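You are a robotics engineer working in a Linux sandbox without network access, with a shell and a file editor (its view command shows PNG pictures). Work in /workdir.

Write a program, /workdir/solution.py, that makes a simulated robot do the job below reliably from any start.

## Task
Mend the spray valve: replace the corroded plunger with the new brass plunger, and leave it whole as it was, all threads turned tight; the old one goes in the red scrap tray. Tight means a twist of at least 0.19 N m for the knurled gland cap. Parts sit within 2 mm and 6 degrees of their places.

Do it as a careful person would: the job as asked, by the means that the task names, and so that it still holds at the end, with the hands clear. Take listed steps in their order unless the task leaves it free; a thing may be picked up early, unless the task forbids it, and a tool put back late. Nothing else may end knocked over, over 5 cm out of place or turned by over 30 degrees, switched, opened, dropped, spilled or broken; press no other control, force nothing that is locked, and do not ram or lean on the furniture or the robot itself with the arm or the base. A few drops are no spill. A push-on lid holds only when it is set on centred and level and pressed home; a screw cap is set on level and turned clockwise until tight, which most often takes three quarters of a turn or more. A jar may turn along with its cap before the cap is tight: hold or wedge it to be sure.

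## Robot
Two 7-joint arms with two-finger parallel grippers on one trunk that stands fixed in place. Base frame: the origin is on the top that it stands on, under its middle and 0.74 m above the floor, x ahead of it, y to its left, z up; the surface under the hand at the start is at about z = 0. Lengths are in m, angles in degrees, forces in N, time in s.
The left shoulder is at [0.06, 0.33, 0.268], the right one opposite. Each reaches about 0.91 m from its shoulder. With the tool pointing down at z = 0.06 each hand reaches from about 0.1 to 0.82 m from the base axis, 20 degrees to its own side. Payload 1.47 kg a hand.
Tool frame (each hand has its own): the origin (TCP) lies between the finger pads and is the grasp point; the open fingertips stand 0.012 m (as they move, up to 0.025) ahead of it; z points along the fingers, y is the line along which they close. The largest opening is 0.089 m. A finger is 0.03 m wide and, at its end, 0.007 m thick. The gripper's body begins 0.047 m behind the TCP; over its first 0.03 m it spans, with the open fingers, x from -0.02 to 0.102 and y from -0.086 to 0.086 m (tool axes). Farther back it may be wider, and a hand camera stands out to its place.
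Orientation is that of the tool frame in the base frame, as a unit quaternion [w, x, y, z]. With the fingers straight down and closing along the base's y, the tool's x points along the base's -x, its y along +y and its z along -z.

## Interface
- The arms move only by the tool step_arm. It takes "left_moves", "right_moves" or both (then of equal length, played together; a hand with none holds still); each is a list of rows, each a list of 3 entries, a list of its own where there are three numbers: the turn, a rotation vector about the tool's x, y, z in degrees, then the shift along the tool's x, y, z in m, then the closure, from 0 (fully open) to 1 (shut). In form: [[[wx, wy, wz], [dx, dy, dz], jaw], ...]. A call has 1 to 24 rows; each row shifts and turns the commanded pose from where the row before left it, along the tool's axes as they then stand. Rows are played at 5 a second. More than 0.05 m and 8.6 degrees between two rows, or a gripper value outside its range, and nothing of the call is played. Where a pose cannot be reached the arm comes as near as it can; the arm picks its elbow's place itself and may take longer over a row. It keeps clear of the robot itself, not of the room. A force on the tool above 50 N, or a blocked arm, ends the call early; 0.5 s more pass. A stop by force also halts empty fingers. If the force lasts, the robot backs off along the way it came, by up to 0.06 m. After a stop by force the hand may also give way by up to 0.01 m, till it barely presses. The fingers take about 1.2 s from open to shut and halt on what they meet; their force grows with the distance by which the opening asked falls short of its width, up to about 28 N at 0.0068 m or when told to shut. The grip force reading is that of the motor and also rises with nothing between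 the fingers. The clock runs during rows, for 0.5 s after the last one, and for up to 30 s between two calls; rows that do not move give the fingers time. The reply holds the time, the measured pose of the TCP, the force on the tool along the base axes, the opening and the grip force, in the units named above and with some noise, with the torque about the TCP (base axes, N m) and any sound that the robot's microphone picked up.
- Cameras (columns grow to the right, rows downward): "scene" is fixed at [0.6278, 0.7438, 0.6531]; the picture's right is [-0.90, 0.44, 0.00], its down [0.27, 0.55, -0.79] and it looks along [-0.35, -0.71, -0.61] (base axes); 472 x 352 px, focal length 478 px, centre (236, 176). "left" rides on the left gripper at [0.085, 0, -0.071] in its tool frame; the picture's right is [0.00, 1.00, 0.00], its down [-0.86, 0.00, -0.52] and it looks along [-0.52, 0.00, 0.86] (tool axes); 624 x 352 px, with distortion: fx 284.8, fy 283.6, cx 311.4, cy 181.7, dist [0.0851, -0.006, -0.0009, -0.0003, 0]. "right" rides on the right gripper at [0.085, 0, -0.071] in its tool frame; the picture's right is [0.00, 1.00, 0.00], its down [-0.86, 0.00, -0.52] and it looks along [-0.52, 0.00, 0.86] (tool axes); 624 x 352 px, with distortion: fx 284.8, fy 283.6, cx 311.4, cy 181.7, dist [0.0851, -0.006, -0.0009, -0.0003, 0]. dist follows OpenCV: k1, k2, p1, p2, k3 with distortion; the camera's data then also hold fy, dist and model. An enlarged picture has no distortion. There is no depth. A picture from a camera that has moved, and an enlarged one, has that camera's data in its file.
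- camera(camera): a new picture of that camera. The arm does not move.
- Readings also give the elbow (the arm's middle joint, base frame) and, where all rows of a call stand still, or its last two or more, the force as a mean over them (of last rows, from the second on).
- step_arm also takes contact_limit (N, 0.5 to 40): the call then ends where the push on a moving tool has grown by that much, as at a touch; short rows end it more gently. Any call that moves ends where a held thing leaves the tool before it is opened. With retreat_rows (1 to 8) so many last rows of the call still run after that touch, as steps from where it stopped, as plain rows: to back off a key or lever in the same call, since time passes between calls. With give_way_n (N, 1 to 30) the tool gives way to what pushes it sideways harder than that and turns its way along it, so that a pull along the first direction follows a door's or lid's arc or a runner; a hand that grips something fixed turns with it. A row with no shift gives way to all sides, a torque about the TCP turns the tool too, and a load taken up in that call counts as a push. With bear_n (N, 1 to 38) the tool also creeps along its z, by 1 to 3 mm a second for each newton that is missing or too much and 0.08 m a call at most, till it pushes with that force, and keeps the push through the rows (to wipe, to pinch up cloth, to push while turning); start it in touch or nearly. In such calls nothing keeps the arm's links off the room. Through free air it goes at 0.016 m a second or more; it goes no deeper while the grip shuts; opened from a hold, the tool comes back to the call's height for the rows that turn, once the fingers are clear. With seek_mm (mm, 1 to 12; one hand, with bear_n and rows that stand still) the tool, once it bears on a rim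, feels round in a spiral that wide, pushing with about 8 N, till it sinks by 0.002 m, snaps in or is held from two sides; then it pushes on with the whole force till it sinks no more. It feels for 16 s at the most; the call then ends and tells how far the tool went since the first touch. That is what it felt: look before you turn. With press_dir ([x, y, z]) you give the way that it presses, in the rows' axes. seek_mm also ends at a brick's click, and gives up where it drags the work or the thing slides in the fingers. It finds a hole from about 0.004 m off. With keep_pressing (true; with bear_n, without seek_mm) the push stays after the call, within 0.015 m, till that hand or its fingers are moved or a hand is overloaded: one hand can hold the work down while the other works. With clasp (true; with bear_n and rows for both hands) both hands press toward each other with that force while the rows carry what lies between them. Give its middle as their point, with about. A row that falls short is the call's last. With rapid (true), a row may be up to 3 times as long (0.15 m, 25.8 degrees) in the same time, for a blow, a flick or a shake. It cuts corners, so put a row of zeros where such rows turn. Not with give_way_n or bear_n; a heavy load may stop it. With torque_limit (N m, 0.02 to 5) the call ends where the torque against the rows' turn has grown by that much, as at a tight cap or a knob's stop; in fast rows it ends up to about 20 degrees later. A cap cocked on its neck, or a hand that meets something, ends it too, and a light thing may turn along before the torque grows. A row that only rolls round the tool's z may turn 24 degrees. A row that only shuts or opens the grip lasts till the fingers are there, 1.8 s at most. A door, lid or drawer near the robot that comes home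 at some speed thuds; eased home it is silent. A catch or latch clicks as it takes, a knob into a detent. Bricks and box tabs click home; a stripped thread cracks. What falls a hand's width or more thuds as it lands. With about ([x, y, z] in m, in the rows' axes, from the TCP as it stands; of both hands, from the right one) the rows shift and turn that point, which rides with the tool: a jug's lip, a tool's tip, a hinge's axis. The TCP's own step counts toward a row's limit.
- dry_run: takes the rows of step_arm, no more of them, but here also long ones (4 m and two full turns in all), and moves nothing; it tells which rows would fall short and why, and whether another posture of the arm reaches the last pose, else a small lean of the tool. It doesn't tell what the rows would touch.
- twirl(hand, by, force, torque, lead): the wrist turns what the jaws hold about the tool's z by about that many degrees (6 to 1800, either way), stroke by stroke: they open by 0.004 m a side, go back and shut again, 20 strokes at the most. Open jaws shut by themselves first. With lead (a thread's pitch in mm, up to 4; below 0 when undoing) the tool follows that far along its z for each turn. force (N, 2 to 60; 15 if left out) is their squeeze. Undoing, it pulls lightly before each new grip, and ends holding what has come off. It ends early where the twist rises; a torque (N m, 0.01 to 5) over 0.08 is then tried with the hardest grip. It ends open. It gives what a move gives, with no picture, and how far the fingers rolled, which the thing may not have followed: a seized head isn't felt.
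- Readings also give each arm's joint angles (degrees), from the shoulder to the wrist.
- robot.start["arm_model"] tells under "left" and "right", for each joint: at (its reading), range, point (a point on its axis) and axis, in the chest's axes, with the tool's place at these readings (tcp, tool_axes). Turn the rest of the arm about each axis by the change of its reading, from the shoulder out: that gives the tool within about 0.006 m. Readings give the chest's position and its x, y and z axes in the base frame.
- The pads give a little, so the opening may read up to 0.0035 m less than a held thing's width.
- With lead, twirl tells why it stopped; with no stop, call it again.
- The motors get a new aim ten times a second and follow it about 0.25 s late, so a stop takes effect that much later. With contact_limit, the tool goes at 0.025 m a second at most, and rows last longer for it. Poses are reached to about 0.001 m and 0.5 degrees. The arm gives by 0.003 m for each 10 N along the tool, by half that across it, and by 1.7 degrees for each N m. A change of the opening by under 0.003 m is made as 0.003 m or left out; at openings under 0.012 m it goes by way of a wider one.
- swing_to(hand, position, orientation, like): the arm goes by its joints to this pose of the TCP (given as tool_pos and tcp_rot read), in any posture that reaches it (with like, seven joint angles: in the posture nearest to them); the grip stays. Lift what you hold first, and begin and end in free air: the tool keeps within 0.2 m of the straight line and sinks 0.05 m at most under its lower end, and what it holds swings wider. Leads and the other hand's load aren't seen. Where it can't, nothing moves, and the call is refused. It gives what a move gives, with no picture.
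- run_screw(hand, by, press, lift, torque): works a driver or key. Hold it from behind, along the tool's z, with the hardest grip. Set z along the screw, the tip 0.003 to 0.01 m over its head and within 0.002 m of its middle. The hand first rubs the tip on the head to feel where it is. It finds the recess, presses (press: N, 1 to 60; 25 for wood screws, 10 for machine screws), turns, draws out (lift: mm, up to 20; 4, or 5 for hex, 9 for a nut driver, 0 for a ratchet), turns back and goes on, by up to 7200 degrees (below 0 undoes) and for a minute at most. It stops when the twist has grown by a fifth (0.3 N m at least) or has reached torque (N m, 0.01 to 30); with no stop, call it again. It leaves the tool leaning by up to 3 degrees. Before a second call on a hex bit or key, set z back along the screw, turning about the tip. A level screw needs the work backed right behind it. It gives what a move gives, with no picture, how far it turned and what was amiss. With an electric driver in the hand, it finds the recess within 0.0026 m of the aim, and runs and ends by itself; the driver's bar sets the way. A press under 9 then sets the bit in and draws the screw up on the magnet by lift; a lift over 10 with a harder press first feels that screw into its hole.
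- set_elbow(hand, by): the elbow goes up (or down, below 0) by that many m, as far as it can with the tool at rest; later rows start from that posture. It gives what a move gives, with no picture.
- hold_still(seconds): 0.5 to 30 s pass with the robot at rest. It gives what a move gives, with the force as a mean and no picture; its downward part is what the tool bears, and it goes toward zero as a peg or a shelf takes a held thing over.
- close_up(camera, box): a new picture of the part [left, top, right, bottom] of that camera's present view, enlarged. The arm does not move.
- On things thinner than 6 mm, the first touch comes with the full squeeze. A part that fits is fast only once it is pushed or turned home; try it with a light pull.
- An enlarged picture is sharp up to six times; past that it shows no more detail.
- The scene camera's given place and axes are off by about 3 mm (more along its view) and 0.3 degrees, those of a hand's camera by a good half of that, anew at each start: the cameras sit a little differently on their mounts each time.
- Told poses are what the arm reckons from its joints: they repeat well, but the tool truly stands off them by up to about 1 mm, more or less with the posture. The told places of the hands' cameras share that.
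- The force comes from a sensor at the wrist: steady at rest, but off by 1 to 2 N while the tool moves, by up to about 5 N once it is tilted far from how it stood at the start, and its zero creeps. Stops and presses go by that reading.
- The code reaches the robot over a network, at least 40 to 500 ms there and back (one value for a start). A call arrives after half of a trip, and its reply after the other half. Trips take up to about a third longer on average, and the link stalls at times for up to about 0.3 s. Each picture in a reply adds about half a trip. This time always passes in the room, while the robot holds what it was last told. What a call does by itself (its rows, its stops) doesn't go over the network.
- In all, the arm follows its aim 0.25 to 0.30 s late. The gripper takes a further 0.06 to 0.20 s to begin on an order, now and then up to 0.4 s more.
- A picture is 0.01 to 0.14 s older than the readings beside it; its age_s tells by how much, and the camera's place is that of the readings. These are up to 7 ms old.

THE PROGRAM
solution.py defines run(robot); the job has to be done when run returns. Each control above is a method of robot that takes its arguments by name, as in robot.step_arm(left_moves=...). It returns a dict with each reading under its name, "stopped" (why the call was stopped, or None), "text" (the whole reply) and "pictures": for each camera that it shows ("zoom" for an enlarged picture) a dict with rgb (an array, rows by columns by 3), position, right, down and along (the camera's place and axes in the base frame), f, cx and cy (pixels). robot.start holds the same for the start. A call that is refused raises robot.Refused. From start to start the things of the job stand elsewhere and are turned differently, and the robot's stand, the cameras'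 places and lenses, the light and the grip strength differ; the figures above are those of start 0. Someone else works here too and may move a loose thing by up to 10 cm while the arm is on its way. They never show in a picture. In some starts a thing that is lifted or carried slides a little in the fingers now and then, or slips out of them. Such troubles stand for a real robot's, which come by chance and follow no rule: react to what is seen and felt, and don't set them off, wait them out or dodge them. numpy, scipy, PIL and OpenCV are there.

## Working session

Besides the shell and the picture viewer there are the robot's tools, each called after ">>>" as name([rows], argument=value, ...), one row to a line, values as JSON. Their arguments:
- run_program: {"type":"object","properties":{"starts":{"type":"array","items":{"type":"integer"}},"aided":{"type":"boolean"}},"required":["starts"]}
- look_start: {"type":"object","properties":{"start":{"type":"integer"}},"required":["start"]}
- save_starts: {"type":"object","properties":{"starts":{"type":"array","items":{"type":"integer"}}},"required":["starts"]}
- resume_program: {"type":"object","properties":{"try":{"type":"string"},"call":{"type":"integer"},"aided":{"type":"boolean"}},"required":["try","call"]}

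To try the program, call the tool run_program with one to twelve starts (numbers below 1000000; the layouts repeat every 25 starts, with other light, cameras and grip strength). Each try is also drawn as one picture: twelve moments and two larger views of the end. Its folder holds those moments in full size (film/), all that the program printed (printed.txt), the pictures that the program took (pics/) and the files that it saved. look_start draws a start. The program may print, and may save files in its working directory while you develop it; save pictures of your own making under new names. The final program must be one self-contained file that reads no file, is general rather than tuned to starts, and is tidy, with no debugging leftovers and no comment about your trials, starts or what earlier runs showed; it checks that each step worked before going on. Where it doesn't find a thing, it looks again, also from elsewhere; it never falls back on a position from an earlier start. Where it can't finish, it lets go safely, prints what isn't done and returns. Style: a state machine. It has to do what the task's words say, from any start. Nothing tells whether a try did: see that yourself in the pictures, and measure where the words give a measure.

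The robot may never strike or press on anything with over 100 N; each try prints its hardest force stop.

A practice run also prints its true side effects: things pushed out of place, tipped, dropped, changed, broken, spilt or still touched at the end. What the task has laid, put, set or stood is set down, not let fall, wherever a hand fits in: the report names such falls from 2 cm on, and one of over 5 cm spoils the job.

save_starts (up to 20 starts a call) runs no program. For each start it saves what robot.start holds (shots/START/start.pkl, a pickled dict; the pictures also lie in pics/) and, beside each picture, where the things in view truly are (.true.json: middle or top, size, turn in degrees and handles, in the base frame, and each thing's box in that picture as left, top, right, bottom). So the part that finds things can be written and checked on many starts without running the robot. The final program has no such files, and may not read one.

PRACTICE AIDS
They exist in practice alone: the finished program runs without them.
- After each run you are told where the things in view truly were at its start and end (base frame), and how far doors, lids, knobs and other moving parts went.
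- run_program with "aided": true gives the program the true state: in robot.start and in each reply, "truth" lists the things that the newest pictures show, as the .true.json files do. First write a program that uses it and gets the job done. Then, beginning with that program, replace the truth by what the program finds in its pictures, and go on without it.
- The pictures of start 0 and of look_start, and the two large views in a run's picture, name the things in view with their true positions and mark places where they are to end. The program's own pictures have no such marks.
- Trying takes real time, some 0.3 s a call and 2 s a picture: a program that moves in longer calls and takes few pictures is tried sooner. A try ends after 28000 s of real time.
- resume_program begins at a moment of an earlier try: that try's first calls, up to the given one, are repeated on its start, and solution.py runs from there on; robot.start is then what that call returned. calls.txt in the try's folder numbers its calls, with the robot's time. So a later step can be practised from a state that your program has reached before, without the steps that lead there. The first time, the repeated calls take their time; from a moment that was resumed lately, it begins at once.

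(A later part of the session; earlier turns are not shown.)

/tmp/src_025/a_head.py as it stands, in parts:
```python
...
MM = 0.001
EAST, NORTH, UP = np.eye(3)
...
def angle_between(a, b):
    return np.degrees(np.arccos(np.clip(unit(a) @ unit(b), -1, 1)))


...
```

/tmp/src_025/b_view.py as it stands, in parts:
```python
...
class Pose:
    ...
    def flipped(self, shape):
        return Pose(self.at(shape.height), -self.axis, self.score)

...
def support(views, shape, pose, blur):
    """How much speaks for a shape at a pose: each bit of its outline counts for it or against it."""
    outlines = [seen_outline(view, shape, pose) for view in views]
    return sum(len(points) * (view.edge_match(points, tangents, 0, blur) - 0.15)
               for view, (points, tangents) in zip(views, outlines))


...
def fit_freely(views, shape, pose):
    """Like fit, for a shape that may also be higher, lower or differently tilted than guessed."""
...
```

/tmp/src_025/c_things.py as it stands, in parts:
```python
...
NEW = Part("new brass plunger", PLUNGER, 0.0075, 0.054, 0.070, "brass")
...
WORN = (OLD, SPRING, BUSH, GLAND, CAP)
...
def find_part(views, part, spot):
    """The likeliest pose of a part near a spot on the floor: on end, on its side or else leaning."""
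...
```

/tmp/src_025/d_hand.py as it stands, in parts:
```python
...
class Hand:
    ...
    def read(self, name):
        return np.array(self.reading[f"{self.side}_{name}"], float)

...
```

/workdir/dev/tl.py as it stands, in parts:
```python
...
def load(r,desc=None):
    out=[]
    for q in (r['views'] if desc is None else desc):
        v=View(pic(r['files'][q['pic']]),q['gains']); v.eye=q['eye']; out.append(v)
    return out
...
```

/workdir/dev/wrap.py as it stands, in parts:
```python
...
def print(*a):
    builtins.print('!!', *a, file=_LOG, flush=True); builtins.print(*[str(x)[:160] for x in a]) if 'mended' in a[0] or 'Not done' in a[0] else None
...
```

```bash
cd /workdir && cat src/c_things.py
```

```text
# ---------------------------------------------------------------- the things of the job

@dataclass(frozen=True, eq=False)
class Part:
    name: str
    shape: Shape
    width: float            # where the fingers take it
    grip: float             # height of the TCP over its foot
    seat: float             # height of its foot on the valve
    colour: str = ""
    reversible: bool = False
    play: float = 0.002     # how far above its seat it may seem to be

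    def ways_up(self, pose):
        """A pose of the part, and the same reversed if its two ends are alike."""
        return [pose, pose.flipped(self.shape)] if self.reversible else [pose]


PLUNGER = Shape([(0, 0, 0), (8, 0, 1), (8, 10, 1), (3.75, 10, 0), (3.75, 61, 0), (2.75, 62, 1), (0, 62, 0)])
OLD = Part("corroded plunger", PLUNGER, 0.0075, 0.054, 0.070, "green")
NEW = Part("new brass plunger", PLUNGER, 0.0075, 0.054, 0.070, "brass")
SPRING = Part("return spring", Shape([(5.2, 0.5, 0), (6.8, 0.5, 1), (6.8, 21.3, 1), (5.2, 21.3, 1)]),
              0.014, 0.032, 0.080, reversible=True, play=0.004)
BUSH = Part("gland bush", Shape([(4.2, 1, 0), (5.2, 0, 1), (9.5, 0, 1), (9.5, 9, 1), (5.2, 9, 1), (4.2, 8, 0)]),
            0.019, 0.0275, 0.102, reversible=True)
GLAND = Part("knurled gland cap",
             Shape([(13.5, 0, 1), (16.2, 0, 1), (16.2, 17, 0), (17.5, 17, 0), (17.5, 42.5, 1), (16.2, 43.7, 1),
                    (4.3, 43.7, 1), (4.3, 41, 0), (13.5, 41, 0)]),
             0.036, 0.046, 0.072)
CAP = Part("blue push cap",
           Shape([(0, 12, 0), (4, 12, 0), (4, 1.2, 1), (5.2, 0, 1), (11, 0, 1), (11, 14, 0), (10.2, 15.5, 0),
                  (7.8, 16.8, 0), (4, 17.7, 0), (0, 18, 0)]),
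           0.022, 0.0275, 0.120, "blue")
NECK = Shape([(0, 50, 0), (17, 50, 0), (17, 69.6, 1), (15.5, 71.5, 1), (12.8, 71.5, 0), (12.8, 81.3, 1),
              (12, 82, 0), (9.2, 82, 1), (8.2, 81, 1), (8.2, 70, 0), (0, 70, 0)])

WORN = (OLD, SPRING, BUSH, GLAND, CAP)
MENDED = (NEW, SPRING, BUSH, GLAND, CAP)

THREAD_PITCH = 1.5 * MM
THREAD_LENGTH = 6.5 * MM
TRAY_FLOOR, TRAY_RIM = 0.004, 0.014
TRAY_SIZES = {"yellow": (0.20, 0.23), "red": (0.13, 0.16)}
PLATE_SIZE, PLATE_TOP = (0.23, 0.104), 0.012
PLATE_SHIFT = 0.05      # of its middle from the valve, towards the handle
LEAFLET_SIZE, LEAFLET_TOP = (0.193, 0.42), 0.265
WORK_AREA = ((-0.05, 0.80), (-0.70, 0.70))


@functools.cache
def stack_shape(parts, perch=0.0):
    """The valve's neck with these parts on it, the topmost perched that high above its seat."""
    return parts[-1].shape.on(stack_shape(parts[:-1]), parts[-1].seat + perch) if parts else NECK


@dataclass
class Rectangle:
    """The footprint of a tray, of the spray head's plate or of the leaflet."""
    centre: np.ndarray
    yaw: float
    size: tuple
    score: float = 0.0

    @property
    def axes(self):
        return heading(self.yaw + np.array([0, 90]))

    @property
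    def corners(self):
        return self.points(np.array([(-1, -1), (1, -1), (1, 1), (-1, 1)]) * self.size / 2)

    def points(self, local):
        return self.centre + local @ self.axes

    def margin(self, points):
        """How far points lie inside the rim."""
        return (np.divide(self.size, 2) - np.abs((points - self.centre) @ self.axes.T)).min(axis=-1)

    def rim(self):
        return polygon(self.corners, 24)[0]


def head_posts(plate):
    """The spray head's plate, handle and spout as posts (x, y, radius, top)."""
    posts = [(*point[:2], 0.001, PLATE_TOP) for point in plate.rim()]
    for along in np.arange(-0.11, 0.14, 0.01):
        radius, top = (0.02, 0.08) if along > -PLATE_SHIFT else (0.006, 0.065)
        posts.append((*plate.points(np.array([along, 0]))[:2], radius, top))
    return posts


def leaflet_posts(leaflet):
    shares = grid(np.linspace(-1, 1, 11), np.linspace(-1, 1, 15)).reshape(-1, 2)
    tops = LEAFLET_TOP * np.minimum(1.1 - np.abs(shares[:, 0]), 1)
    return [(*point[:2], 0.01, top) for point, top in zip(leaflet.points(shares * leaflet.size / 2), tops)]


# ---------------------------------------------------------------- finding things

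SURE, LIKELY = 0.42, 0.28       # scores of a fit


def white_balance(pictures):
    """Channel gains that make the prevailing near-grey of a camera's pictures grey."""
    pixels = np.vstack([picture["rgb"][::3, ::3].reshape(-1, 3) for picture in pictures]).astype(float)
    pixels = np.log(pixels[(pixels.min(axis=1) > 45) & (pixels.max(axis=1) < 245)])
    tints = pixels - pixels.mean(axis=1, keepdims=True)
    tint = np.zeros(3)
    for tolerance in (0.35, 0.2, 0.12):
        near = tints[np.linalg.norm(tints - tint, axis=1) < tolerance]
        tint = np.median(near, axis=0) if len(near) else tint
    return np.exp(-tint)


def colour_mask(view, colour):
    """How surely each pixel has the named colour, from 0 to 1."""
    red, green, blue = np.moveaxis(np.log(cv2.GaussianBlur(view.rgb, (0, 0), 0.7) + 8), -1, 0)
    warm, sunny = red - green, green - blue
    margin = {
        "blue": lambda: np.minimum(-sunny - 0.30, blue - red - 0.45),
        "yellow": lambda: np.minimum(sunny - 0.28 - 0.5 * np.abs(warm), 0.26 - np.abs(warm - 0.16)),
        "red": lambda: np.minimum(warm - 0.25, warm - 1.5 * sunny - 0.28),
        "green": lambda: np.minimum(-warm - 0.10, sunny + 0.05),
        "brass": lambda: np.minimum(warm - 0.22, sunny - 0.35),
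    }[colour]()
    return np.clip(0.5 + margin / 0.12, 0, 1).astype(np.float32)


def floor_grid(area, cell, z):
    return grid(*[np.arange(low, high, cell) for low, high in area], [z])[:, :, 0]


def area_round(point, reach):
    return [(middle - reach, middle + reach) for middle in point[:2]]


def kernel_offsets(reach, cell):
    steps = cell * np.arange(-int(reach / cell), int(reach / cell) + 1)
    return grid(steps, steps, [0])[:, :, 0]


def mean_over(image, kernel):
    return cv2.filter2D(image, -1, kernel / kernel.sum(), borderType=cv2.BORDER_CONSTANT)


def find_tray(views, colour, cell=3 * MM):
    """The place where a tray's rectangle best covers its colour in the views."""
    size = TRAY_SIZES[colour]
    masks = [colour_mask(view, colour) for view in views]

    def coloured_on(floor):
        return np.max([view.sample(mask, floor) for view, mask in zip(views, masks)], axis=0)

    floor = floor_grid(WORK_AREA, 0.01, 0.011)
    densest = floor[peaks(ndimage.gaussian_filter(coloured_on(floor), 4), 1)[0]]
    floor = floor_grid(area_round(densest, 0.24), cell, 0.011)
    coloured = coloured_on(floor)
    seen = np.max([view.sample((view.rgb.max(axis=2) > 70).astype(np.float32), floor) for view in views], axis=0)
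    evidence = coloured - 0.3 * seen * (1 - coloured)
    offsets = kernel_offsets(np.hypot(*size) / 2 + 0.02, cell)
    best = Rectangle(np.zeros(3), 0.0, size)
    for yaw in np.arange(0.0, 180, 2):
        margin = Rectangle(np.zeros(3), yaw, size).margin(offsets)
        scores = mean_over(evidence, margin > 0) - mean_over(coloured, (margin <= 0) & (margin > -0.018))
        index = np.unravel_index(scores.argmax(), scores.shape)
        if scores[index] > best.score:
            best = Rectangle(at_height(floor[index], TRAY_FLOOR), yaw, size, float(scores[index]))
    return best


def find_valve(views, capped, area=WORK_AREA, cell=2 * MM):
    """The likeliest place of the valve's axis, by the blue ring round its base and by the blue cap."""
    floor = floor_grid(area, cell, 0.0)
    radii = apart(kernel_offsets(0.07, cell), np.zeros(2))
    total = np.zeros(floor.shape[:2])
    for view in views:
        blue = colour_mask(view, "blue")
        wide = cv2.dilate(blue, np.ones((3, 3), np.uint8))
        score = mean_over(view.sample(wide, floor + 0.024 * UP), np.abs(radii - 0.036) < 0.002)
        score -= mean_over(view.sample(blue, floor + 0.024 * UP), (radii < 0.02) | (np.abs(radii - 0.06) < 0.004))
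        if capped:
            score += np.minimum(score, 0.5 * mean_over(view.sample(wide, floor + 0.131 * UP), radii < 0.008))
        total += np.maximum(score, 0)
    index = np.unravel_index(total.argmax(), total.shape)
    return Pose(floor[index], score=float(total[index]))


def find_plate(views, valve):
    """The plate under the valve, by its edges."""
    plates = [Rectangle(at_height(valve, PLATE_TOP) + PLATE_SHIFT * heading(yaw), yaw, PLATE_SIZE)
              for yaw in np.arange(360.0)]
    return max(plates, key=lambda plate: sum(view.edge_match(*polygon(plate.corners, 20), 0, 1.5 * MM)
                                             for view in views))


def find_leaflet(views, valve, trays):
    """The leaflet that stands behind the valve like a tent, by the edges of its near face."""
    offsets = grid(np.arange(0.16, 0.35, 0.006), np.arange(-0.12, 0.121, 0.012)).reshape(-1, 2)
    best = Rectangle(valve, 0.0, LEAFLET_SIZE, -1.0)
    for yaw in bearing(valve) + np.arange(-90, 90, 3):
        leaflet = Rectangle(valve, yaw, LEAFLET_SIZE)
        foot = leaflet.corners[[0, 3]]
        ridge = foot[::-1] + LEAFLET_SIZE[0] / 2 * heading(yaw) + LEAFLET_TOP * UP
        moves = offsets @ leaflet.axes
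        points, tangents = polygon(np.vstack([foot, ridge]) + moves.mean(axis=0), 20)
        scores = sum(view.edge_match(points, tangents, (moves - moves.mean(axis=0))[:, None], 3 * MM) for view in views)
        for tray in trays:
            scores[leaflet.margin(tray.centre - moves) > -0.05] = -1
        if scores.max() > best.score:
            best = Rectangle(valve + moves[scores.argmax()], yaw, LEAFLET_SIZE, float(scores.max()))
    return best


def find_spots(views, earlier_views, colour, known, near, cell=2 * MM):
    """Places near a point where the views show edges that the earlier ones don't; the likeliest first.

    Only edges in the colour count, if one is named, and none within the known balls (x, y, z, radius).
    """
    floor = floor_grid(area_round(near, 0.38), cell, 0.008)
    evidence = np.zeros(floor.shape[:2])
    for view, earlier in itertools.zip_longest(views, earlier_views):
        weight = cv2.dilate(colour_mask(view, colour), None) if colour else np.ones(view.rgb.shape[:2], np.float32)
        for *centre, radius in known:
            depth = max((centre - view.eye) @ view.axes[2], 0.05)
            cv2.circle(weight, view.project(np.array(centre)).astype(int), int(radius * view.focal[0] / depth), 0, -1)
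        edges = view.sample(view.edge_strength(0.9), floor)
        if earlier:
            edges -= 1.3 * earlier.sample(cv2.dilate(earlier.edge_strength(0.9), None), floor)
        evidence += view.sample(weight, floor) * np.clip(edges - 0.01, 0, 0.1)
    evidence = ndimage.gaussian_filter(evidence, 0.006 / cell) / (1 + apart(floor, near) / 0.2)
    note("spots", [(*floor[i][:2].round(3).tolist(), round(float(evidence[i]), 3)) for i in peaks(evidence, 5, size=21)])
    return [floor[index] for index in peaks(evidence, 11, size=21)]


def best_resting(views, shape, spot, tilts):
    """The best pose of a shape near a spot on the floor, starting from these tilts."""
    axes = [turn(UP, yaw) @ turn(NORTH, tilt) @ UP for tilt in tilts
            for yaw in np.linspace(0, 360, 1 + int(35 * np.sin(np.radians(tilt))), endpoint=False)]
    poses = [search_step(views, shape, resting(shape, spot, axis), (EAST, NORTH), (), (9, 9), 2.4 * MM, 1)[0]
             for axis in axes]
    kept = []
    for pose in sorted(poses, key=lambda pose: -pose.score):
        if len(kept) < 3 and all(apart(pose.foot, other.foot) > 0.01 or pose.axis @ other.axis < 0.9 for other in kept):
            kept.append(pose)
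    return max((fit_freely(views, shape, pose) for pose in kept), key=lambda pose: pose.score)


def find_part(views, part, spot):
    """The likeliest pose of a part near a spot on the floor: on end, on its side or else leaning."""
    shape, best = part.shape, Pose(spot)
    for tilts in ((0, 180), (90,), (20, 45, 70, 110, 135, 160)):
        if best.score < SURE:
            best = max(best, best_resting(views, shape, spot, tilts), key=lambda pose: pose.score)
    tints = [view.sample(colour_mask(view, part.colour), best.along(shape)) for view in views if part.colour]
    note("tint", np.mean(tints) if tints else "")
    if tints and np.mean(tints) < 0.25:
        return Pose(spot)
    if part.reversible:
        return best if best.axis[2] > 0 else best.flipped(shape)
    return max(best, fit_freely(views, shape, best.flipped(shape)), key=lambda pose: pose.score)


def bare_reach(view, places):
    """How far round each place a view shows nothing but smooth floor."""
    smooth = (view.edge_strength(1.2) < 0.05) & (view.rgb.max(axis=2) > 70)
    floor = floor_grid(area_round(places.mean(axis=0), 0.16), 2 * MM, TRAY_FLOOR)
    rough = ndimage.binary_opening(view.sample(smooth.astype(np.float32), floor) < 0.5, np.ones((2, 2)))
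    return KDTree(floor[rough]).query(places)[0]
```

```bash
cd /workdir && grep -nE '^==|^!!|# (study|aim|measure|grip|seated|tint)|T blue' runs/026_start81/log.txt | cut -c1-170 | awk -F: '($1>60 && $1<132) || ($1>480 && $1<682)' | grep -v 'valve' | head -110
```

```text
66:  # grip blue push cap 0.0215 17.2
67:== lift_off blue push cap 5
69:      T blue push cap [0.361, 0.156, 0.137] 0 -125.0
71:      T blue push cap [0.361, 0.157, 0.159] 0 -125.0
73:      T blue push cap [0.361, 0.156, 0.159] 0 -125.0
78:== set_down blue push cap 4
81:      T blue push cap [0.439, 0.296, 0.013] 180 73.0
83:!! INJECT blue push cap [0.4773, 0.3673, 0.1173]
84:!! set_down: the held thing left the tool
85:== recover blue push cap 4
90:== search  4
128:  # tint 1.0
130:  # study blue push cap [0.4393 0.2959 0.015 ] tilt 0 0 0.7498
131:== unscrew  4
481:  # seated knurled gland cap [ 0.1129  0.5066 -0.7   ]
482:== tighten knurled gland cap 4
516:== let_go knurled gland cap 4
521:== pick_up  4
523:  # aim [0.4393 0.2959 0.0315] -60 0.0 rank 1 room -0.002 merit 0.11
528:  # measure blue push cap [-0.3  1.1  0. ] 0.6546
530:  # aim [0.439  0.297  0.0315] -110 0.0 rank 1 room -0.0012 merit 0.11
535:!! pick_up: the fingers met something on the way to the blue push cap
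536:== recover  4
539:== pick_up  4
541:  # aim [0.439  0.297  0.0315] -70 0.0 rank 1 room -0.002 merit 0.11
545:  # measure blue push cap [ 0.2 -0.2  0. ] 0.6711
547:  # aim [0.4392 0.2968 0.0315] -70 0.0 rank 1 room -0.002 merit 0.11
550:!! pick_up: the fingers met something on the way to the blue push cap
551:== recover  4
554:== pick_up  4
556:  # aim [0.4392 0.2968 0.0315] -30 0.0 rank 1 room -0.002 merit 0.11
560:  # measure blue push cap [-0.4 -0.8  0. ] 0.6828
562:  # aim [0.4388 0.296  0.0315] -30 0.0 rank 1 room -0.002 merit 0.11
565:      T blue push cap [0.44, 0.296, 0.013] 180 73.0
566:!! pick_up: the fingers met something on the way to the blue push cap
567:== recover  4
570:== pick_up  4
572:  # aim [0.4388 0.296  0.0315] 10 0.0 rank 1 room -0.002 merit 0.11
576:  # measure blue push cap [ 0.6 -0.3  0. ] 0.6955
578:  # aim [0.4394 0.2957 0.0315] 10 0.0 rank 1 room -0.002 merit 0.11
581:      T blue push cap [0.442, 0.296, 0.013] 180 73.0
583:!! pick_up: the fingers met something on the way to the blue push cap
584:== recover  4
587:== pick_up  4
589:  # aim [0.4458 0.3133 0.0339] 70 -25 rank 1 room 0.0071 merit 0.0696
602:  # tint 1.0
604:  # study blue push cap [0.4422 0.2967 0.0152] tilt 1 -159 0.7481
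606:  # aim [0.4486 0.3143 0.0339] -110 25 rank 1 room 0.0092 merit 0.0696
611:      T blue push cap [0.441, 0.297, 0.013] 180 74.0
612:  # grip blue push cap 0.0218 16.7
614:      T blue push cap [0.442, 0.297, 0.033] 180 73.0
615:== set_down blue push cap 4
617:      T blue push cap [0.441, 0.297, 0.104] 179 74.0
619:      T blue push cap [0.475, 0.362, 0.098] 155 74.0
623:  # aim [0.5003 0.3902 0.0334] -106 25.0 rank 1 room 0.0541 merit 0.0498
626:      T blue push cap [0.495, 0.372, 0.039] 179 77.0
628:      T blue push cap [0.495, 0.372, 0.017] 179 77.0
630:      T blue push cap [0.495, 0.372, 0.013] 179 77.0
632:      T blue push cap [0.495, 0.372, 0.013] 180 77.0
645:  # tint 1.0
647:  # study blue push cap [0.4954 0.3725 0.015 ] tilt 0 0 0.75
648:== pick_up  4
650:  # aim [0.4954 0.3725 0.0315] 120 0.0 rank 1 room 0.0686 merit 0.11
653:  # measure blue push cap [ 0.5 -0.9  0. ] 0.7271
655:  # aim [0.4959 0.3716 0.0315] 120 0.0 rank 1 room 0.0689 merit 0.11
659:  # grip blue push cap 0.0218 16.9
661:      T blue push cap [0.495, 0.372, 0.033] 180 77.0
664:== put_on blue push cap 4
666:      T blue push cap [0.495, 0.373, 0.1] 180 77.0
668:      T blue push cap [0.36, 0.158, 0.159] 180 56.0
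674:      T blue push cap [0.361, 0.158, 0.151] 180 56.0
676:      T blue push cap [0.361, 0.158, 0.141] 180 56.0
679:      T blue push cap [0.361, 0.157, 0.141] 180 55.0
680:  # seated blue push cap [ 0.433  -0.7475 11.8   ]
681:!! put_on: the blue push cap does not go home
```

```bash
cd /workdir && cat src/b_view.py && cat dev/v.py
```

```text
# ---------------------------------------------------------------- pictures

class View:
    """A picture together with the place and the lens of its camera."""

    def __init__(self, picture, gains=1.0, tcp=None, mount=None):
        """A hand's camera is placed by the TCP and by its mount, which is its way from there in its own axes."""
        self.rgb = (picture["rgb"] * gains).astype(np.float32)
        self.axes = np.array([picture[key] for key in ("right", "down", "along")], float)
        self.eye = np.array(picture["position"], float) if tcp is None else tcp + mount @ self.axes
        self.focal = np.array([picture["f"], picture.get("fy", picture["f"])])
        self.centre = np.array([picture["cx"], picture["cy"]]) - 0.5
        self.distortion = picture.get("dist", (0, 0))[:2]
        self.size = np.array(self.rgb.shape[1::-1])
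        self.tensors = {}

    def project(self, points):
        local = self.axes @ points.reshape(-1, 3).T - (self.axes @ self.eye)[:, None]
        plane = local[:2] / np.maximum(local[2], MM)
        if any(self.distortion):
            square = np.minimum(plane[0] ** 2 + plane[1] ** 2, 4)
            plane *= 1 + square * (self.distortion[0] + square * self.distortion[1])
        return (plane * self.focal[:, None] + self.centre[:, None]).T.reshape(*points.shape[:-1], 2)

    def sample(self, image, points):
        """The image's values at the places of the points; zero outside it."""
        pixels = self.project(points).astype(np.float32, order="C").reshape(-1, points.shape[-2], 2)
        values = np.concatenate([cv2.remap(image, pixels[i:i + 30000], None, cv2.INTER_LINEAR)
                                 for i in range(0, len(pixels), 30000)])
        return values.reshape(points.shape[:-1] + image.shape[2:])

    def gradient_tensor(self, blur):
        """The products of the picture's slopes, summed over its colours; the blur is in pixels."""
        smooth = cv2.GaussianBlur(np.log(self.rgb + 15), (0, 0), blur)
        gx, gy = (cv2.Sobel(smooth, -1, *order, ksize=1, scale=blur / 2) for order in ((1, 0), (0, 1)))
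        return np.dstack([cv2.transform(product, np.ones((1, 3))) for product in (gx * gx, gx * gy, gy * gy)])

    def edge_strength(self, blur):
        tensor = self.gradient_tensor(blur)
        return np.sqrt(tensor[..., 0] + tensor[..., 2])

    def edge_match(self, points, tangents, moves, blur):
        """How well the picture's edges follow an outline (0 to 1), for each displacement of its points."""
        along = unit(self.project(points + 0.1 * MM * tangents) - self.project(points)).astype(np.float32)
        if blur not in self.tensors:
            scale = self.focal[0] / max(np.mean((points - self.eye) @ self.axes[2]), 0.05)
            self.tensors[blur] = self.gradient_tensor(max(blur * scale, 0.9))
        xx, xy, yy = np.moveaxis(self.sample(self.tensors[blur], points + moves), -1, 0)
        lengthwise = xx * along[:, 0] ** 2 + 2 * xy * along[:, 0] * along[:, 1] + yy * along[:, 1] ** 2
        across, lengthwise = np.sqrt(np.abs(xx + yy - lengthwise)), np.sqrt(np.abs(lengthwise))
        return ((across - lengthwise) / (across + 0.06)).mean(axis=-1)


@dataclass
class Pose:
    """Where a shape is: the middle of its foot, its axis, and how well a picture bears that out."""
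    foot: np.ndarray
    axis: np.ndarray = None
    score: float = 0.0

    def __post_init__(self):
        self.axis = UP if self.axis is None else self.axis

    def at(self, height):
        return self.foot + height * self.axis

    def along(self, shape):
        """Some points along the shape's axis."""
        return self.at(shape.height * np.linspace(0.1, 0.9, 5)[:, None])

    def flipped(self, shape):
        return Pose(self.at(shape.height), -self.axis, self.score)

    @property
    def upright(self):
        return bool(self.axis[2] > 0.995)


def underside(shape, axis):
    """How far a shape with this axis reaches down from its foot."""
    return -(shape.corners @ [-np.hypot(axis[0], axis[1]), axis[2]]).min()


def resting(shape, place, axis=UP):
    """The pose in which a shape rests on the floor with its middle over a place."""
    return Pose(at_height(place - axis * shape.height / 2, place[2] + underside(shape, axis)), axis)


def seen_outline(view, shape, pose, spacing=MM):
    frame = frame_along(pose.axis, view.eye - pose.foot)
    distance, _, height = ((view.eye - pose.foot) @ frame).round(2)
    points, tangents = shape.outline(distance, height, spacing)
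    return pose.foot + points @ frame.T, tangents @ frame.T


def support(views, shape, pose, blur):
    """How much speaks for a shape at a pose: each bit of its outline counts for it or against it."""
    outlines = [seen_outline(view, shape, pose) for view in views]
    return sum(len(points) * (view.edge_match(points, tangents, 0, blur) - 0.15)
               for view, (points, tangents) in zip(views, outlines))


def search_step(views, shape, pose, shifts, swivels, counts, step, keep):
    """The best poses on a grid round a pose; a swivel's step moves the shape's ends by about one step."""
    middle, arm = pose.at(shape.height / 2), max(shape.height / 2, shape.radius)
    amounts = grid(*[step * np.arange(-count, count + 1) for count in counts])
    scores = 0
    for view in views:
        points, tangents = seen_outline(view, shape, pose, max(MM, 1.5 * step))
        fields = [np.broadcast_to(shift, points.shape) for shift in shifts]
        fields += [np.cross(swivel, points - middle) / arm for swivel in swivels]
        scores += view.edge_match(points, tangents, np.tensordot(amounts, fields, 1), 0.6 * step) / len(views)
    found = []
    for index in peaks(scores, keep):
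        shift = amounts[index][:len(shifts)] @ np.reshape(shifts, (-1, 3))
        swivel = amounts[index][len(shifts):] @ np.reshape(swivels, (-1, 3)) / arm
        axis = Rotation.from_rotvec(swivel).apply(pose.axis)
        found.append(Pose(middle + shift - axis * shape.height / 2, axis, float(scores[index])))
    return found


def fit(views, shape, guess, span, shifts=(EAST, NORTH), step=0.8 * MM, keep=4):
    """The pose within a span of the guess at which a shape's outline best follows the pictures' edges."""
    counts = np.broadcast_to(np.ceil(np.divide(span, step)).astype(int), len(shifts))
    poses = search_step(views, shape, guess, shifts, (), counts, step, keep)
    while step > 0.11 * MM:
        step /= 2
        poses = [search_step(views, shape, pose, shifts, (), [2] * len(shifts), step, 1)[0] for pose in poses]
        poses = sorted(poses, key=lambda pose: -pose.score)[:max(1, len(poses) - 1)]
    return poses[0]


def fit_freely(views, shape, pose):
    """Like fit, for a shape that may also be higher, lower or differently tilted than guessed."""
    for step in MM * np.array([1.6, 1.6, 0.8, 0.8, 0.8, 0.4, 0.4, 0.2, 0.2]):
        swivels = frame_along(pose.axis, views[0].eye - pose.foot).T[:2]
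        pose = search_step(views, shape, pose, np.eye(3), swivels, [1] * 5, step, 1)[0]
    return pose


exec(open('/workdir/dev/tl.py').read()); exec(open('/workdir/src/c_things.py').read())
R=records(sys.argv[1]); 
sel=[r for r in R if r['name']==sys.argv[2] and (r['part'] or '').find(sys.argv[3])>=0]
print(len(sel)); ims=[]
for r in sel[int(sys.argv[4]):int(sys.argv[5])]:
    part=[p for p in WORN+(NEW,) if p.name==r['part']][0]
    for v in load(r): ims.append(draw(v,[(part.shape,Pose(*r['found']))] if r['found'] else []))
sheet(ims,3)
```

```bash
cd /workdir && cat dev/tl.py && python3 dev/v.py 026_start81 find_part blue 0 3 && ls dev /tmp/*.pkl 2>/dev/null
```

```text
import sys,json,time,glob,pickle
from PIL import Image
exec(open('/workdir/src/a_head.py').read()); exec(open('/workdir/src/b_view.py').read())
np.set_printoptions(precision=4,suppress=True,linewidth=200)
def pic(path):
    c=json.load(open(path.replace('.png','.json'))); c['rgb']=np.array(Image.open(path).convert('RGB')); return c
def draw(view,items,scale=1,crop=None):
    im=cv2.resize(view.rgb.clip(0,255).astype(np.uint8),None,fx=scale,fy=scale,interpolation=cv2.INTER_CUBIC)
    allu=[]
    for shape,pose in items:
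        P,_=seen_outline(view,shape,pose); U=(view.project(P)+0.5)*scale-0.5; allu.append(U)
        for u in U: cv2.circle(im,(int(round(u[0])),int(round(u[1]))),max(0,scale//2),(255,0,0),-1)
    if crop:
        c=(np.vstack(allu).min(0)+np.vstack(allu).max(0))/2
        im=cv2.getRectSubPix(im,crop,(float(round(c[0]))+0.5,float(round(c[1]))+0.5))
    return im
def sheet(ims,n,out='/tmp/a.png'):
    h=max(i.shape[0] for i in ims); w=max(i.shape[1] for i in ims)
    M=np.zeros((h*((len(ims)+n-1)//n),w*n,3),np.uint8)
    for k,i in enumerate(ims): M[h*(k//n):h*(k//n)+i.shape[0],w*(k%n):w*(k%n)+i.shape[1]]=i
    Image.fromarray(M).save(out)
def ground(view,uv,z):
    d=np.r_[(np.array(uv)-view.centre)/view.focal,1]@view.axes
    return view.eye+d*(z-view.eye[2])/d[2]
def note(*a): pass
def records(run):
    d=glob.glob(f'/workdir/runs/{run}')[0]
    files=[f for f in sorted(glob.glob(d+'/pics/*.png'),key=lambda f:int(f.split('/')[-1].split('_')[0])) if '/000_' not in f]
    R=pickle.load(open(d+'/fits.pkl','rb'))
    for r in R: r['files']=files; r['run']=d.split('/')[-1]
    return R
def load(r,desc=None):
    out=[]
    for q in (r['views'] if desc is None else desc):
        v=View(pic(r['files'][q['pic']]),q['gains']); v.eye=q['eye']; out.append(v)
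    return out
CAM=np.array([[0,1,0],[-0.8552,0,-0.5183],[-0.5183,0,0.8552]])
def tool_of(p,mount=np.array([0.085,0,-0.0705])):
    v=View(p); Rt=v.axes.T@CAM; return v.eye-Rt@mount,Rt
6
/tmp/set.pkl
/tmp/vt.pkl

dev:
evalset.py
handexp.py
handview.py
inject.py
leaf.py
mc.py
mkset.py
ov.py
prof.py
quiet.py
replay.py
start0.py
t1.py
t10.py
t11.py
t12.py
t13.py
t2.py
t3.py
t4.py
t5.py
t54.py
t54b.py
t59.py
t6.py
t7.py
t8.py
t9.py
t_shapes.py
tl.py
traytest.py
v.py
v2.py
valvetest.py
wrap.py
x1.py
x2.py
x3.py
x4.py
x5.py
x6.py
x7.py
x8.py
xlib.py
```

View /tmp/a.png

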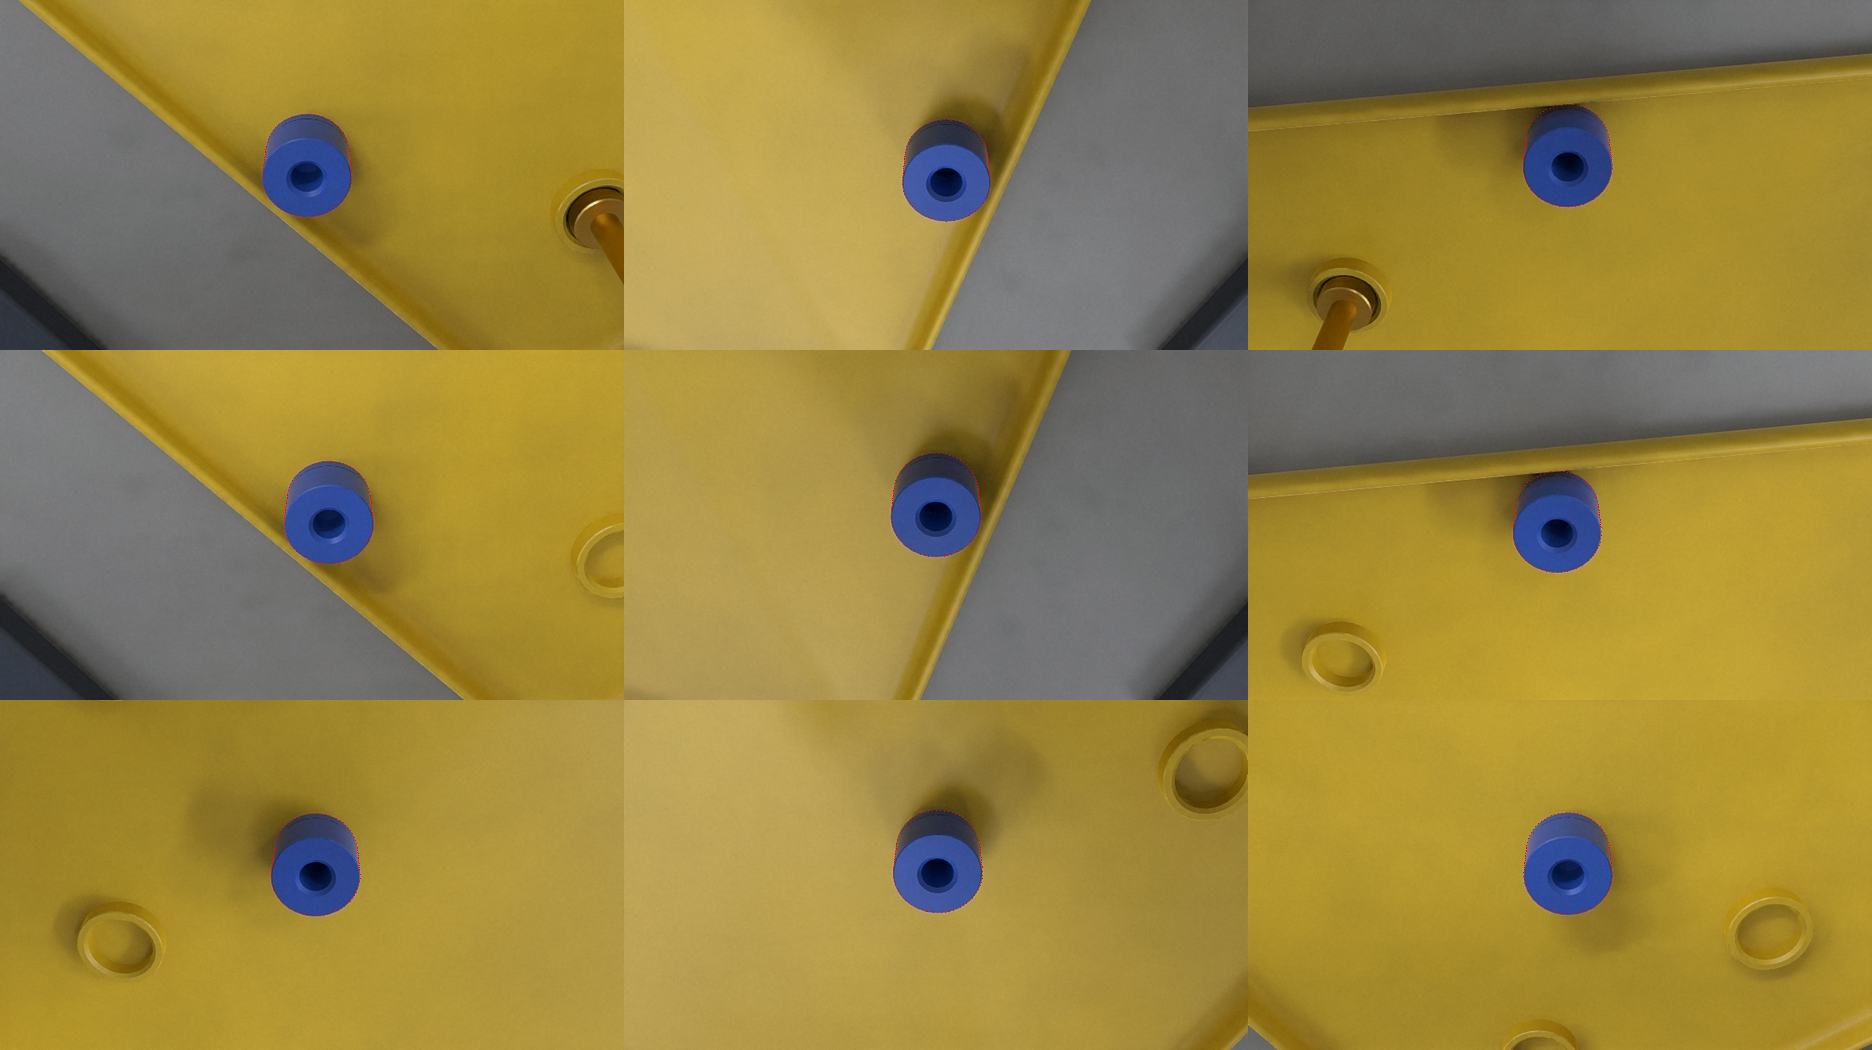

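```bash
cd /workdir && cat dev/mkset.py dev/evalset.py
```

```text
exec(open('/workdir/dev/tl.py').read()); exec(open('/workdir/src/c_things.py').read())
S=[]; seen=set()
for run in sorted(glob.glob('/workdir/runs/02[1-9]_*')+glob.glob('/workdir/runs/03*')):
    try: R=records(run.split('/')[-1])
    except Exception: continue
    for r in R:
        if r['name']!='find_part': continue
        T=r['truth'].get(r['part'])
        if not T: continue
        pos=apart(np.array(T[0]),r['args'])<0.024
        key=(r['run'],r['part'],pos,tuple(np.round(np.array(T[0])/0.02)) if pos else tuple(np.round(r['args'][:2]/0.15)),T[1]//20, len(S) if pos and r['found'][2]<0.28 else 0)
        if key in seen or (r['part'].startswith('new') and T[1]==0 and len(S)>10): continue
        seen.add(key); r['pos']=pos; r['T']=T; r['files']={q['pic']:r['files'][q['pic']] for q in r['views']}
        if r['args'][2]==0.01: r['args']=at_height(r['args'],0.004)
        S.append(r)
pickle.dump(S,open('/tmp/set.pkl','wb')); import collections; print(collections.Counter((r['part'],bool(r['pos'])) for r in S))
exec(open('/workdir/dev/tl.py').read()); src=open('/workdir/src/c_things.py').read()
for a,b in zip(sys.argv[2::2],sys.argv[3::2]): assert a in src,a; src=src.replace(a,b)
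exec(src); S=[r for r in pickle.load(open('/tmp/set.pkl','rb')) if sys.argv[1] in r['part']]; good=[];bad=[];neg=[]; t=time.process_time()
for r in S:
    part=[p for p in WORN+(NEW,) if p.name==r['part']][0]; p=find_part(load(r),part,r['args']); T=r['T']
    e=np.linalg.norm(p.at(part.shape.height/2)-T[0])*1000; tl=angle_between(p.axis,UP); dt=min(abs(tl-T[1]),abs(180-tl-T[1]) if part.reversible else 999)
    if not r['pos']: neg.append(p.score)
    elif e<4 and dt<9: good.append((p.score,e))
    else: bad.append((r['run'][:11],part.name[:7],round(e),round(tl),T[1],round(p.score,2)))
g=np.array(good); print('good',len(g),'scores',np.sort(g[:,0])[:6].round(2),'med %.2f err %.1f'%tuple(np.median(g,0)),'neg',np.sort(neg)[-4:].round(2),'cpu %.1f'%((time.process_time()-t)/len(S))); print('  bad',bad)
```

```bash
cd /workdir && python3 dev/mkset.py && cat > dev/t_flip.py <<'E'
exec(open('/workdir/dev/tl.py').read()); exec(open('/workdir/src/c_things.py').read())
S=[r for r in pickle.load(open('/tmp/set.pkl','rb')) if r['pos']]
for r in S:
    part=[p for p in WORN+(NEW,) if p.name==r['part']][0]
    if part.reversible: continue
    V=load(r); p=find_part(V,part,r['args'])
    if p.score<0.28: continue
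    q=fit_freely(V,part.shape,p.flipped(part.shape))
    T=r['T']
    print(r['run'][:11],part.name[:7],'true',T[1],'| best %3d %.2f'%(angle_between(p.axis,UP),p.score),[round(support(V,part.shape,p,b*MM)) for b in (0.12,0.3)],'| flip %3d %.2f'%(angle_between(q.axis,UP),q.score),[round(support(V,part.shape,q,b*MM)) for b in (0.12,0.3)])
E
timeout 550 python3 dev/t_flip.py | sort -k2,2 -k5,5n
```

```text
Counter({('knurled gland cap', True): 47, ('knurled gland cap', False): 23, ('blue push cap', True): 13, ('return spring', True): 11, ('return spring', False): 11, ('new brass plunger', True): 10, ('corroded plunger', True): 7, ('corroded plunger', False): 7, ('gland bush', True): 5, ('blue push cap', False): 4, ('gland bush', False): 2})
023_start54 blue pu true 0 | best   1 0.74 [176, 184] | flip 179 0.47 [185, 195]
023_start58 blue pu true 0 | best   0 0.61 [133, 145] | flip 180 0.39 [138, 150]
025_start63 blue pu true 0 | best   1 0.76 [181, 188] | flip 178 0.48 [192, 201]
026_start72 blue pu true 0 | best   0 0.74 [175, 183] | flip 180 0.48 [187, 197]
026_start74 blue pu true 0 | best   0 0.75 [177, 185] | flip 180 0.48 [188, 198]
026_start76 blue pu true 0 | best   0 0.75 [178, 186] | flip 180 0.48 [190, 200]
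026_start77 blue pu true 0 | best   0 0.74 [177, 185] | flip 180 0.47 [187, 198]
026_start79 blue pu true 0 | best   1 0.76 [182, 188] | flip 179 0.50 [203, 212]
026_start79 blue pu true 0 | best   1 0.76 [183, 189] | flip 180 0.48 [192, 198]
026_start81 blue pu true 180 | best   0 0.75 [178, 186] | flip 180 0.69 [310, 326]
026_start81 blue pu true 180 | best   0 0.75 [178, 186] | flip 180 0.69 [311, 328]
026_start81 blue pu true 180 | best   0 0.75 [179, 187] | flip 178 0.69 [313, 330]
026_start81 blue pu true 180 | best   1 0.75 [179, 187] | flip 178 0.69 [312, 328]
023_start51 corrode true 95 | best  93 0.43 [168, 168] | flip  83 0.08 [-41, -41]
026_start71 corrode true 95 | best  95 0.44 [178, 178] | flip  79 0.14 [-8, -8]
026_start73 corrode true 95 | best  94 0.42 [158, 158] | flip  77 0.15 [2, 2]
026_start75 corrode true 110 | best 110 0.33 [112, 112] | flip  65 0.17 [10, 10]
026_start75 corrode true 95 | best  94 0.49 [212, 212] | flip  84 0.27 [72, 72]
026_start77 corrode true 95 | best  93 0.55 [237, 237] | flip  78 0.19 [23, 23]
023_start54 knurled true 180 | best 179 0.45 [316, 320] | flip   0 0.27 [149, 152]
024_start51 knurled true 0 | best   0 0.51 [441, 447] | flip 176 0.30 [159, 163]
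024_start51 knurled true 90 | best  90 0.35 [218, 220] | flip  95 0.27 [122, 124]
024_start52 knurled true 0 | best   1 0.54 [472, 478] | flip 177 0.34 [194, 198]
024_start52 knurled true 90 | best  90 0.37 [232, 233] | flip  92 0.15 [2, 3]
024_start52 knurled true 90 | best  90 0.38 [234, 235] | flip  90 0.14 [0, 1]
024_start52 knurled true 90 | best  91 0.32 [186, 188] | flip  91 0.23 [78, 80]
024_start53 knurled true 0 | best   1 0.53 [466, 471] | flip 177 0.34 [192, 197]
024_start53 knurled true 180 | best 178 0.59 [450, 453] | flip   1 0.42 [321, 326]
024_start53 knurled true 90 | best  90 0.36 [226, 227] | flip  92 0.29 [155, 157]
024_start53 knurled true 90 | best  90 0.45 [336, 336] | flip  93 0.27 [131, 132]
024_start55 knurled true 0 | best   0 0.51 [437, 444] | flip 176 0.29 [148, 153]
024_start55 knurled true 0 | best   0 0.53 [457, 463] | flip 176 0.30 [155, 160]
024_start55 knurled true 159 | best 162 0.49 [358, 364] | flip  24 0.41 [305, 312]
024_start55 knurled true 90 | best  90 0.43 [321, 321] | flip  93 0.30 [154, 154]
024_start58 knurled true 110 | best 110 0.44 [326, 330] | flip  73 0.26 [121, 123]
024_start58 knurled true 90 | best  90 0.39 [262, 262] | flip  91 0.33 [207, 207]
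024_start58 knurled true 90 | best  90 0.39 [268, 268] | flip  91 0.33 [207, 207]
024_start58 knurled true 90 | best  91 0.39 [262, 262] | flip  92 0.34 [213, 213]
024_start58 knurled true 90 | best  91 0.40 [264, 264] | flip  93 0.34 [196, 196]
024_start61 knurled true 0 | best   1 0.54 [476, 482] | flip 178 0.33 [183, 187]
024_start61 knurled true 180 | best 178 0.59 [454, 458] | flip   1 0.42 [322, 327]
024_start61 knurled true 90 | best  90 0.41 [290, 290] | flip  92 0.35 [226, 226]
024_start61 knurled true 90 | best  90 0.49 [382, 382] | flip  92 0.34 [201, 201]
025_start58 knurled true 0 | best   1 0.53 [461, 467] | flip 176 0.32 [179, 184]
025_start58 knurled true 180 | best 178 0.60 [463, 469] | flip   1 0.43 [334, 340]
025_start58 knurled true 90 | best  90 0.43 [320, 320] | flip  93 0.29 [151, 152]
025_start60 knurled true 0 | best   0 0.52 [449, 454] | flip 177 0.32 [173, 176]
025_start60 knurled true 90 | best  90 0.40 [276, 276] | flip  91 0.35 [222, 222]
025_start60 knurled true 90 | best  90 0.46 [310, 310] | flip  90 0.27 [138, 138]
025_start62 knurled true 0 | best   1 0.50 [428, 433] | flip 177 0.32 [171, 174]
025_start63 knurled true 0 | best   1 0.54 [469, 474] | flip 176 0.31 [170, 173]
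025_start63 knurled true 90 | best  91 0.35 [209, 210] | flip  92 0.17 [21, 21]
025_start63 knurled true 90 | best  91 0.42 [301, 302] | flip  91 0.36 [236, 236]
025_start64 knurled true 0 | best   0 0.50 [430, 436] | flip 175 0.28 [141, 146]
025_start64 knurled true 0 | best   0 0.53 [456, 463] | flip 176 0.30 [151, 156]
025_start64 knurled true 90 | best  90 0.40 [258, 258] | flip  91 0.23 [88, 88]
025_start65 knurled true 0 | best   0 0.51 [436, 439] | flip 179 0.31 [161, 163]
025_start66 knurled true 0 | best   0 0.53 [466, 470] | flip 177 0.32 [180, 183]
025_start66 knurled true 13 | best  13 0.52 [450, 456] | flip 171 0.30 [158, 164]
025_start66 knurled true 180 | best 178 0.59 [454, 457] | flip   1 0.40 [304, 307]
025_start66 knurled true 86 | best  87 0.45 [315, 317] | flip  96 0.22 [78, 78]
025_start66 knurled true 90 | best  90 0.47 [358, 358] | flip  93 0.27 [124, 124]
025_start68 knurled true 90 | best  91 0.31 [167, 169] | flip  92 0.27 [117, 119]
025_start69 knurled true 0 | best   1 0.53 [461, 469] | flip 177 0.32 [174, 177]
025_start70 knurled true 0 | best   0 0.53 [462, 470] | flip 179 0.31 [170, 175]
025_start70 knurled true 180 | best 178 0.47 [346, 350] | flip   2 0.30 [176, 182]
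021_start50 new bra true 0 | best   0 0.69 [345, 345] | flip 179 0.32 [92, 92]
021_start53 new bra true 0 | best   0 0.68 [336, 336] | flip 178 0.30 [86, 86]
021_start56 new bra true 0 | best   0 0.69 [345, 345] | flip 179 0.33 [98, 98]
021_start59 new bra true 0 | best   0 0.66 [327, 327] | flip 174 0.18 [14, 14]
026_start80 new bra true 88 | best  87 0.48 [202, 202] | flip  90 0.19 [23, 23]
021_start53 new bra true 95 | best  92 0.54 [240, 240] | flip  84 0.27 [75, 75]
021_start56 new bra true 95 | best  93 0.55 [245, 245] | flip  83 0.18 [19, 19]
021_start56 new bra true 95 | best  94 0.56 [251, 251] | flip  79 0.15 [2, 2]
026_start80 new bra true 95 | best  94 0.44 [178, 178] | flip  85 0.18 [19, 19]
026_start80 new bra true 95 | best  94 0.52 [225, 225] | flip  82 0.15 [-4, -4]
```

```bash
cd /workdir && rm -rf /tmp/src_026 && cp -r src /tmp/src_026 && grep -n 'width' src/e_job.py && sed -n 1,60p src/a_head.py
```

```text
251:        if self.held and hand.grips(self.held.width) and self.held not in self.stack:
329:            self.travel(aim, width=None if self.held else FULL_OPENING)
409:            self.travel(aim.at(OVER_TRAY), width=part.width + SPARE_OPENING)
420:        self.travel(Aim(at_height(self.valve, OVER_VALVE), yaw), width=part.width + SPARE_OPENING)
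451:        if not hand.grips(part.width):
469:        room = hand_clearance(aims, part.width + SPARE_OPENING, np.vstack([self.obstacles(but=part), robot]))
554:    def travel(self, aim, width=None):
559:        self.hand.move(*route, width=width)
583:        self.travel(aim.at(top + 0.035), width=part.width + SPARE_OPENING)
589:        hand.set_opening(part.width - SQUEEZE)
591:        if not hand.grips(part.width):
604:        width = self.held.width if self.held else hand.read("opening")
606:        hand.set_opening(min(width + SPARE_OPENING, FULL_OPENING))
615:        hand.move(hand.aim, Aim(hand.aim.position, yaw), width=GLAND.width + 0.008)
616:        hand.set_opening(GLAND.width - SQUEEZE)
617:        if not hand.grips(GLAND.width):
"""Mends the spray valve: strips it, scraps the corroded plunger and rebuilds it round the new one.

Lengths are in metres and angles in degrees, unless a name or a comment says otherwise.
"""
import functools
import itertools
from contextlib import suppress
from dataclasses import dataclass

import cv2
import numpy as np
from scipy import ndimage
from scipy.spatial import KDTree
from scipy.spatial.transform import Rotation

MM = 0.001
EAST, NORTH, UP = np.eye(3)


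# ---------------------------------------------------------------- geometry

def unit(vector):
    return vector / np.linalg.norm(vector, axis=-1, keepdims=True)


def at_height(point, z):
    return np.array([point[0], point[1], z])


def apart(a, b):
    """Distance on the level between two points, or two arrays of points."""
    return np.linalg.norm(np.asarray(a)[..., :2] - np.asarray(b)[..., :2], axis=-1)


def bearing(vector):
    return np.degrees(np.arctan2(vector[1], vector[0]))


def heading(angle):
    angle = np.radians(angle)
    return np.stack([np.cos(angle), np.sin(angle), np.zeros_like(angle)], axis=-1)


def wrap(angle):
    return (angle + 180) % 360 - 180


def turn(axis, angle):
    return Rotation.from_rotvec(np.asarray(axis) * angle, degrees=True).as_matrix()


def angle_between(a, b):
    return np.degrees(np.arccos(np.clip(unit(a) @ unit(b), -1, 1)))


def frame_along(axis, side):
    """The rotation whose z is the given axis and whose x is turned to the given side."""
    across = unit(np.cross(axis, side))
    return np.column_stack([np.cross(across, axis), across, axis])
```

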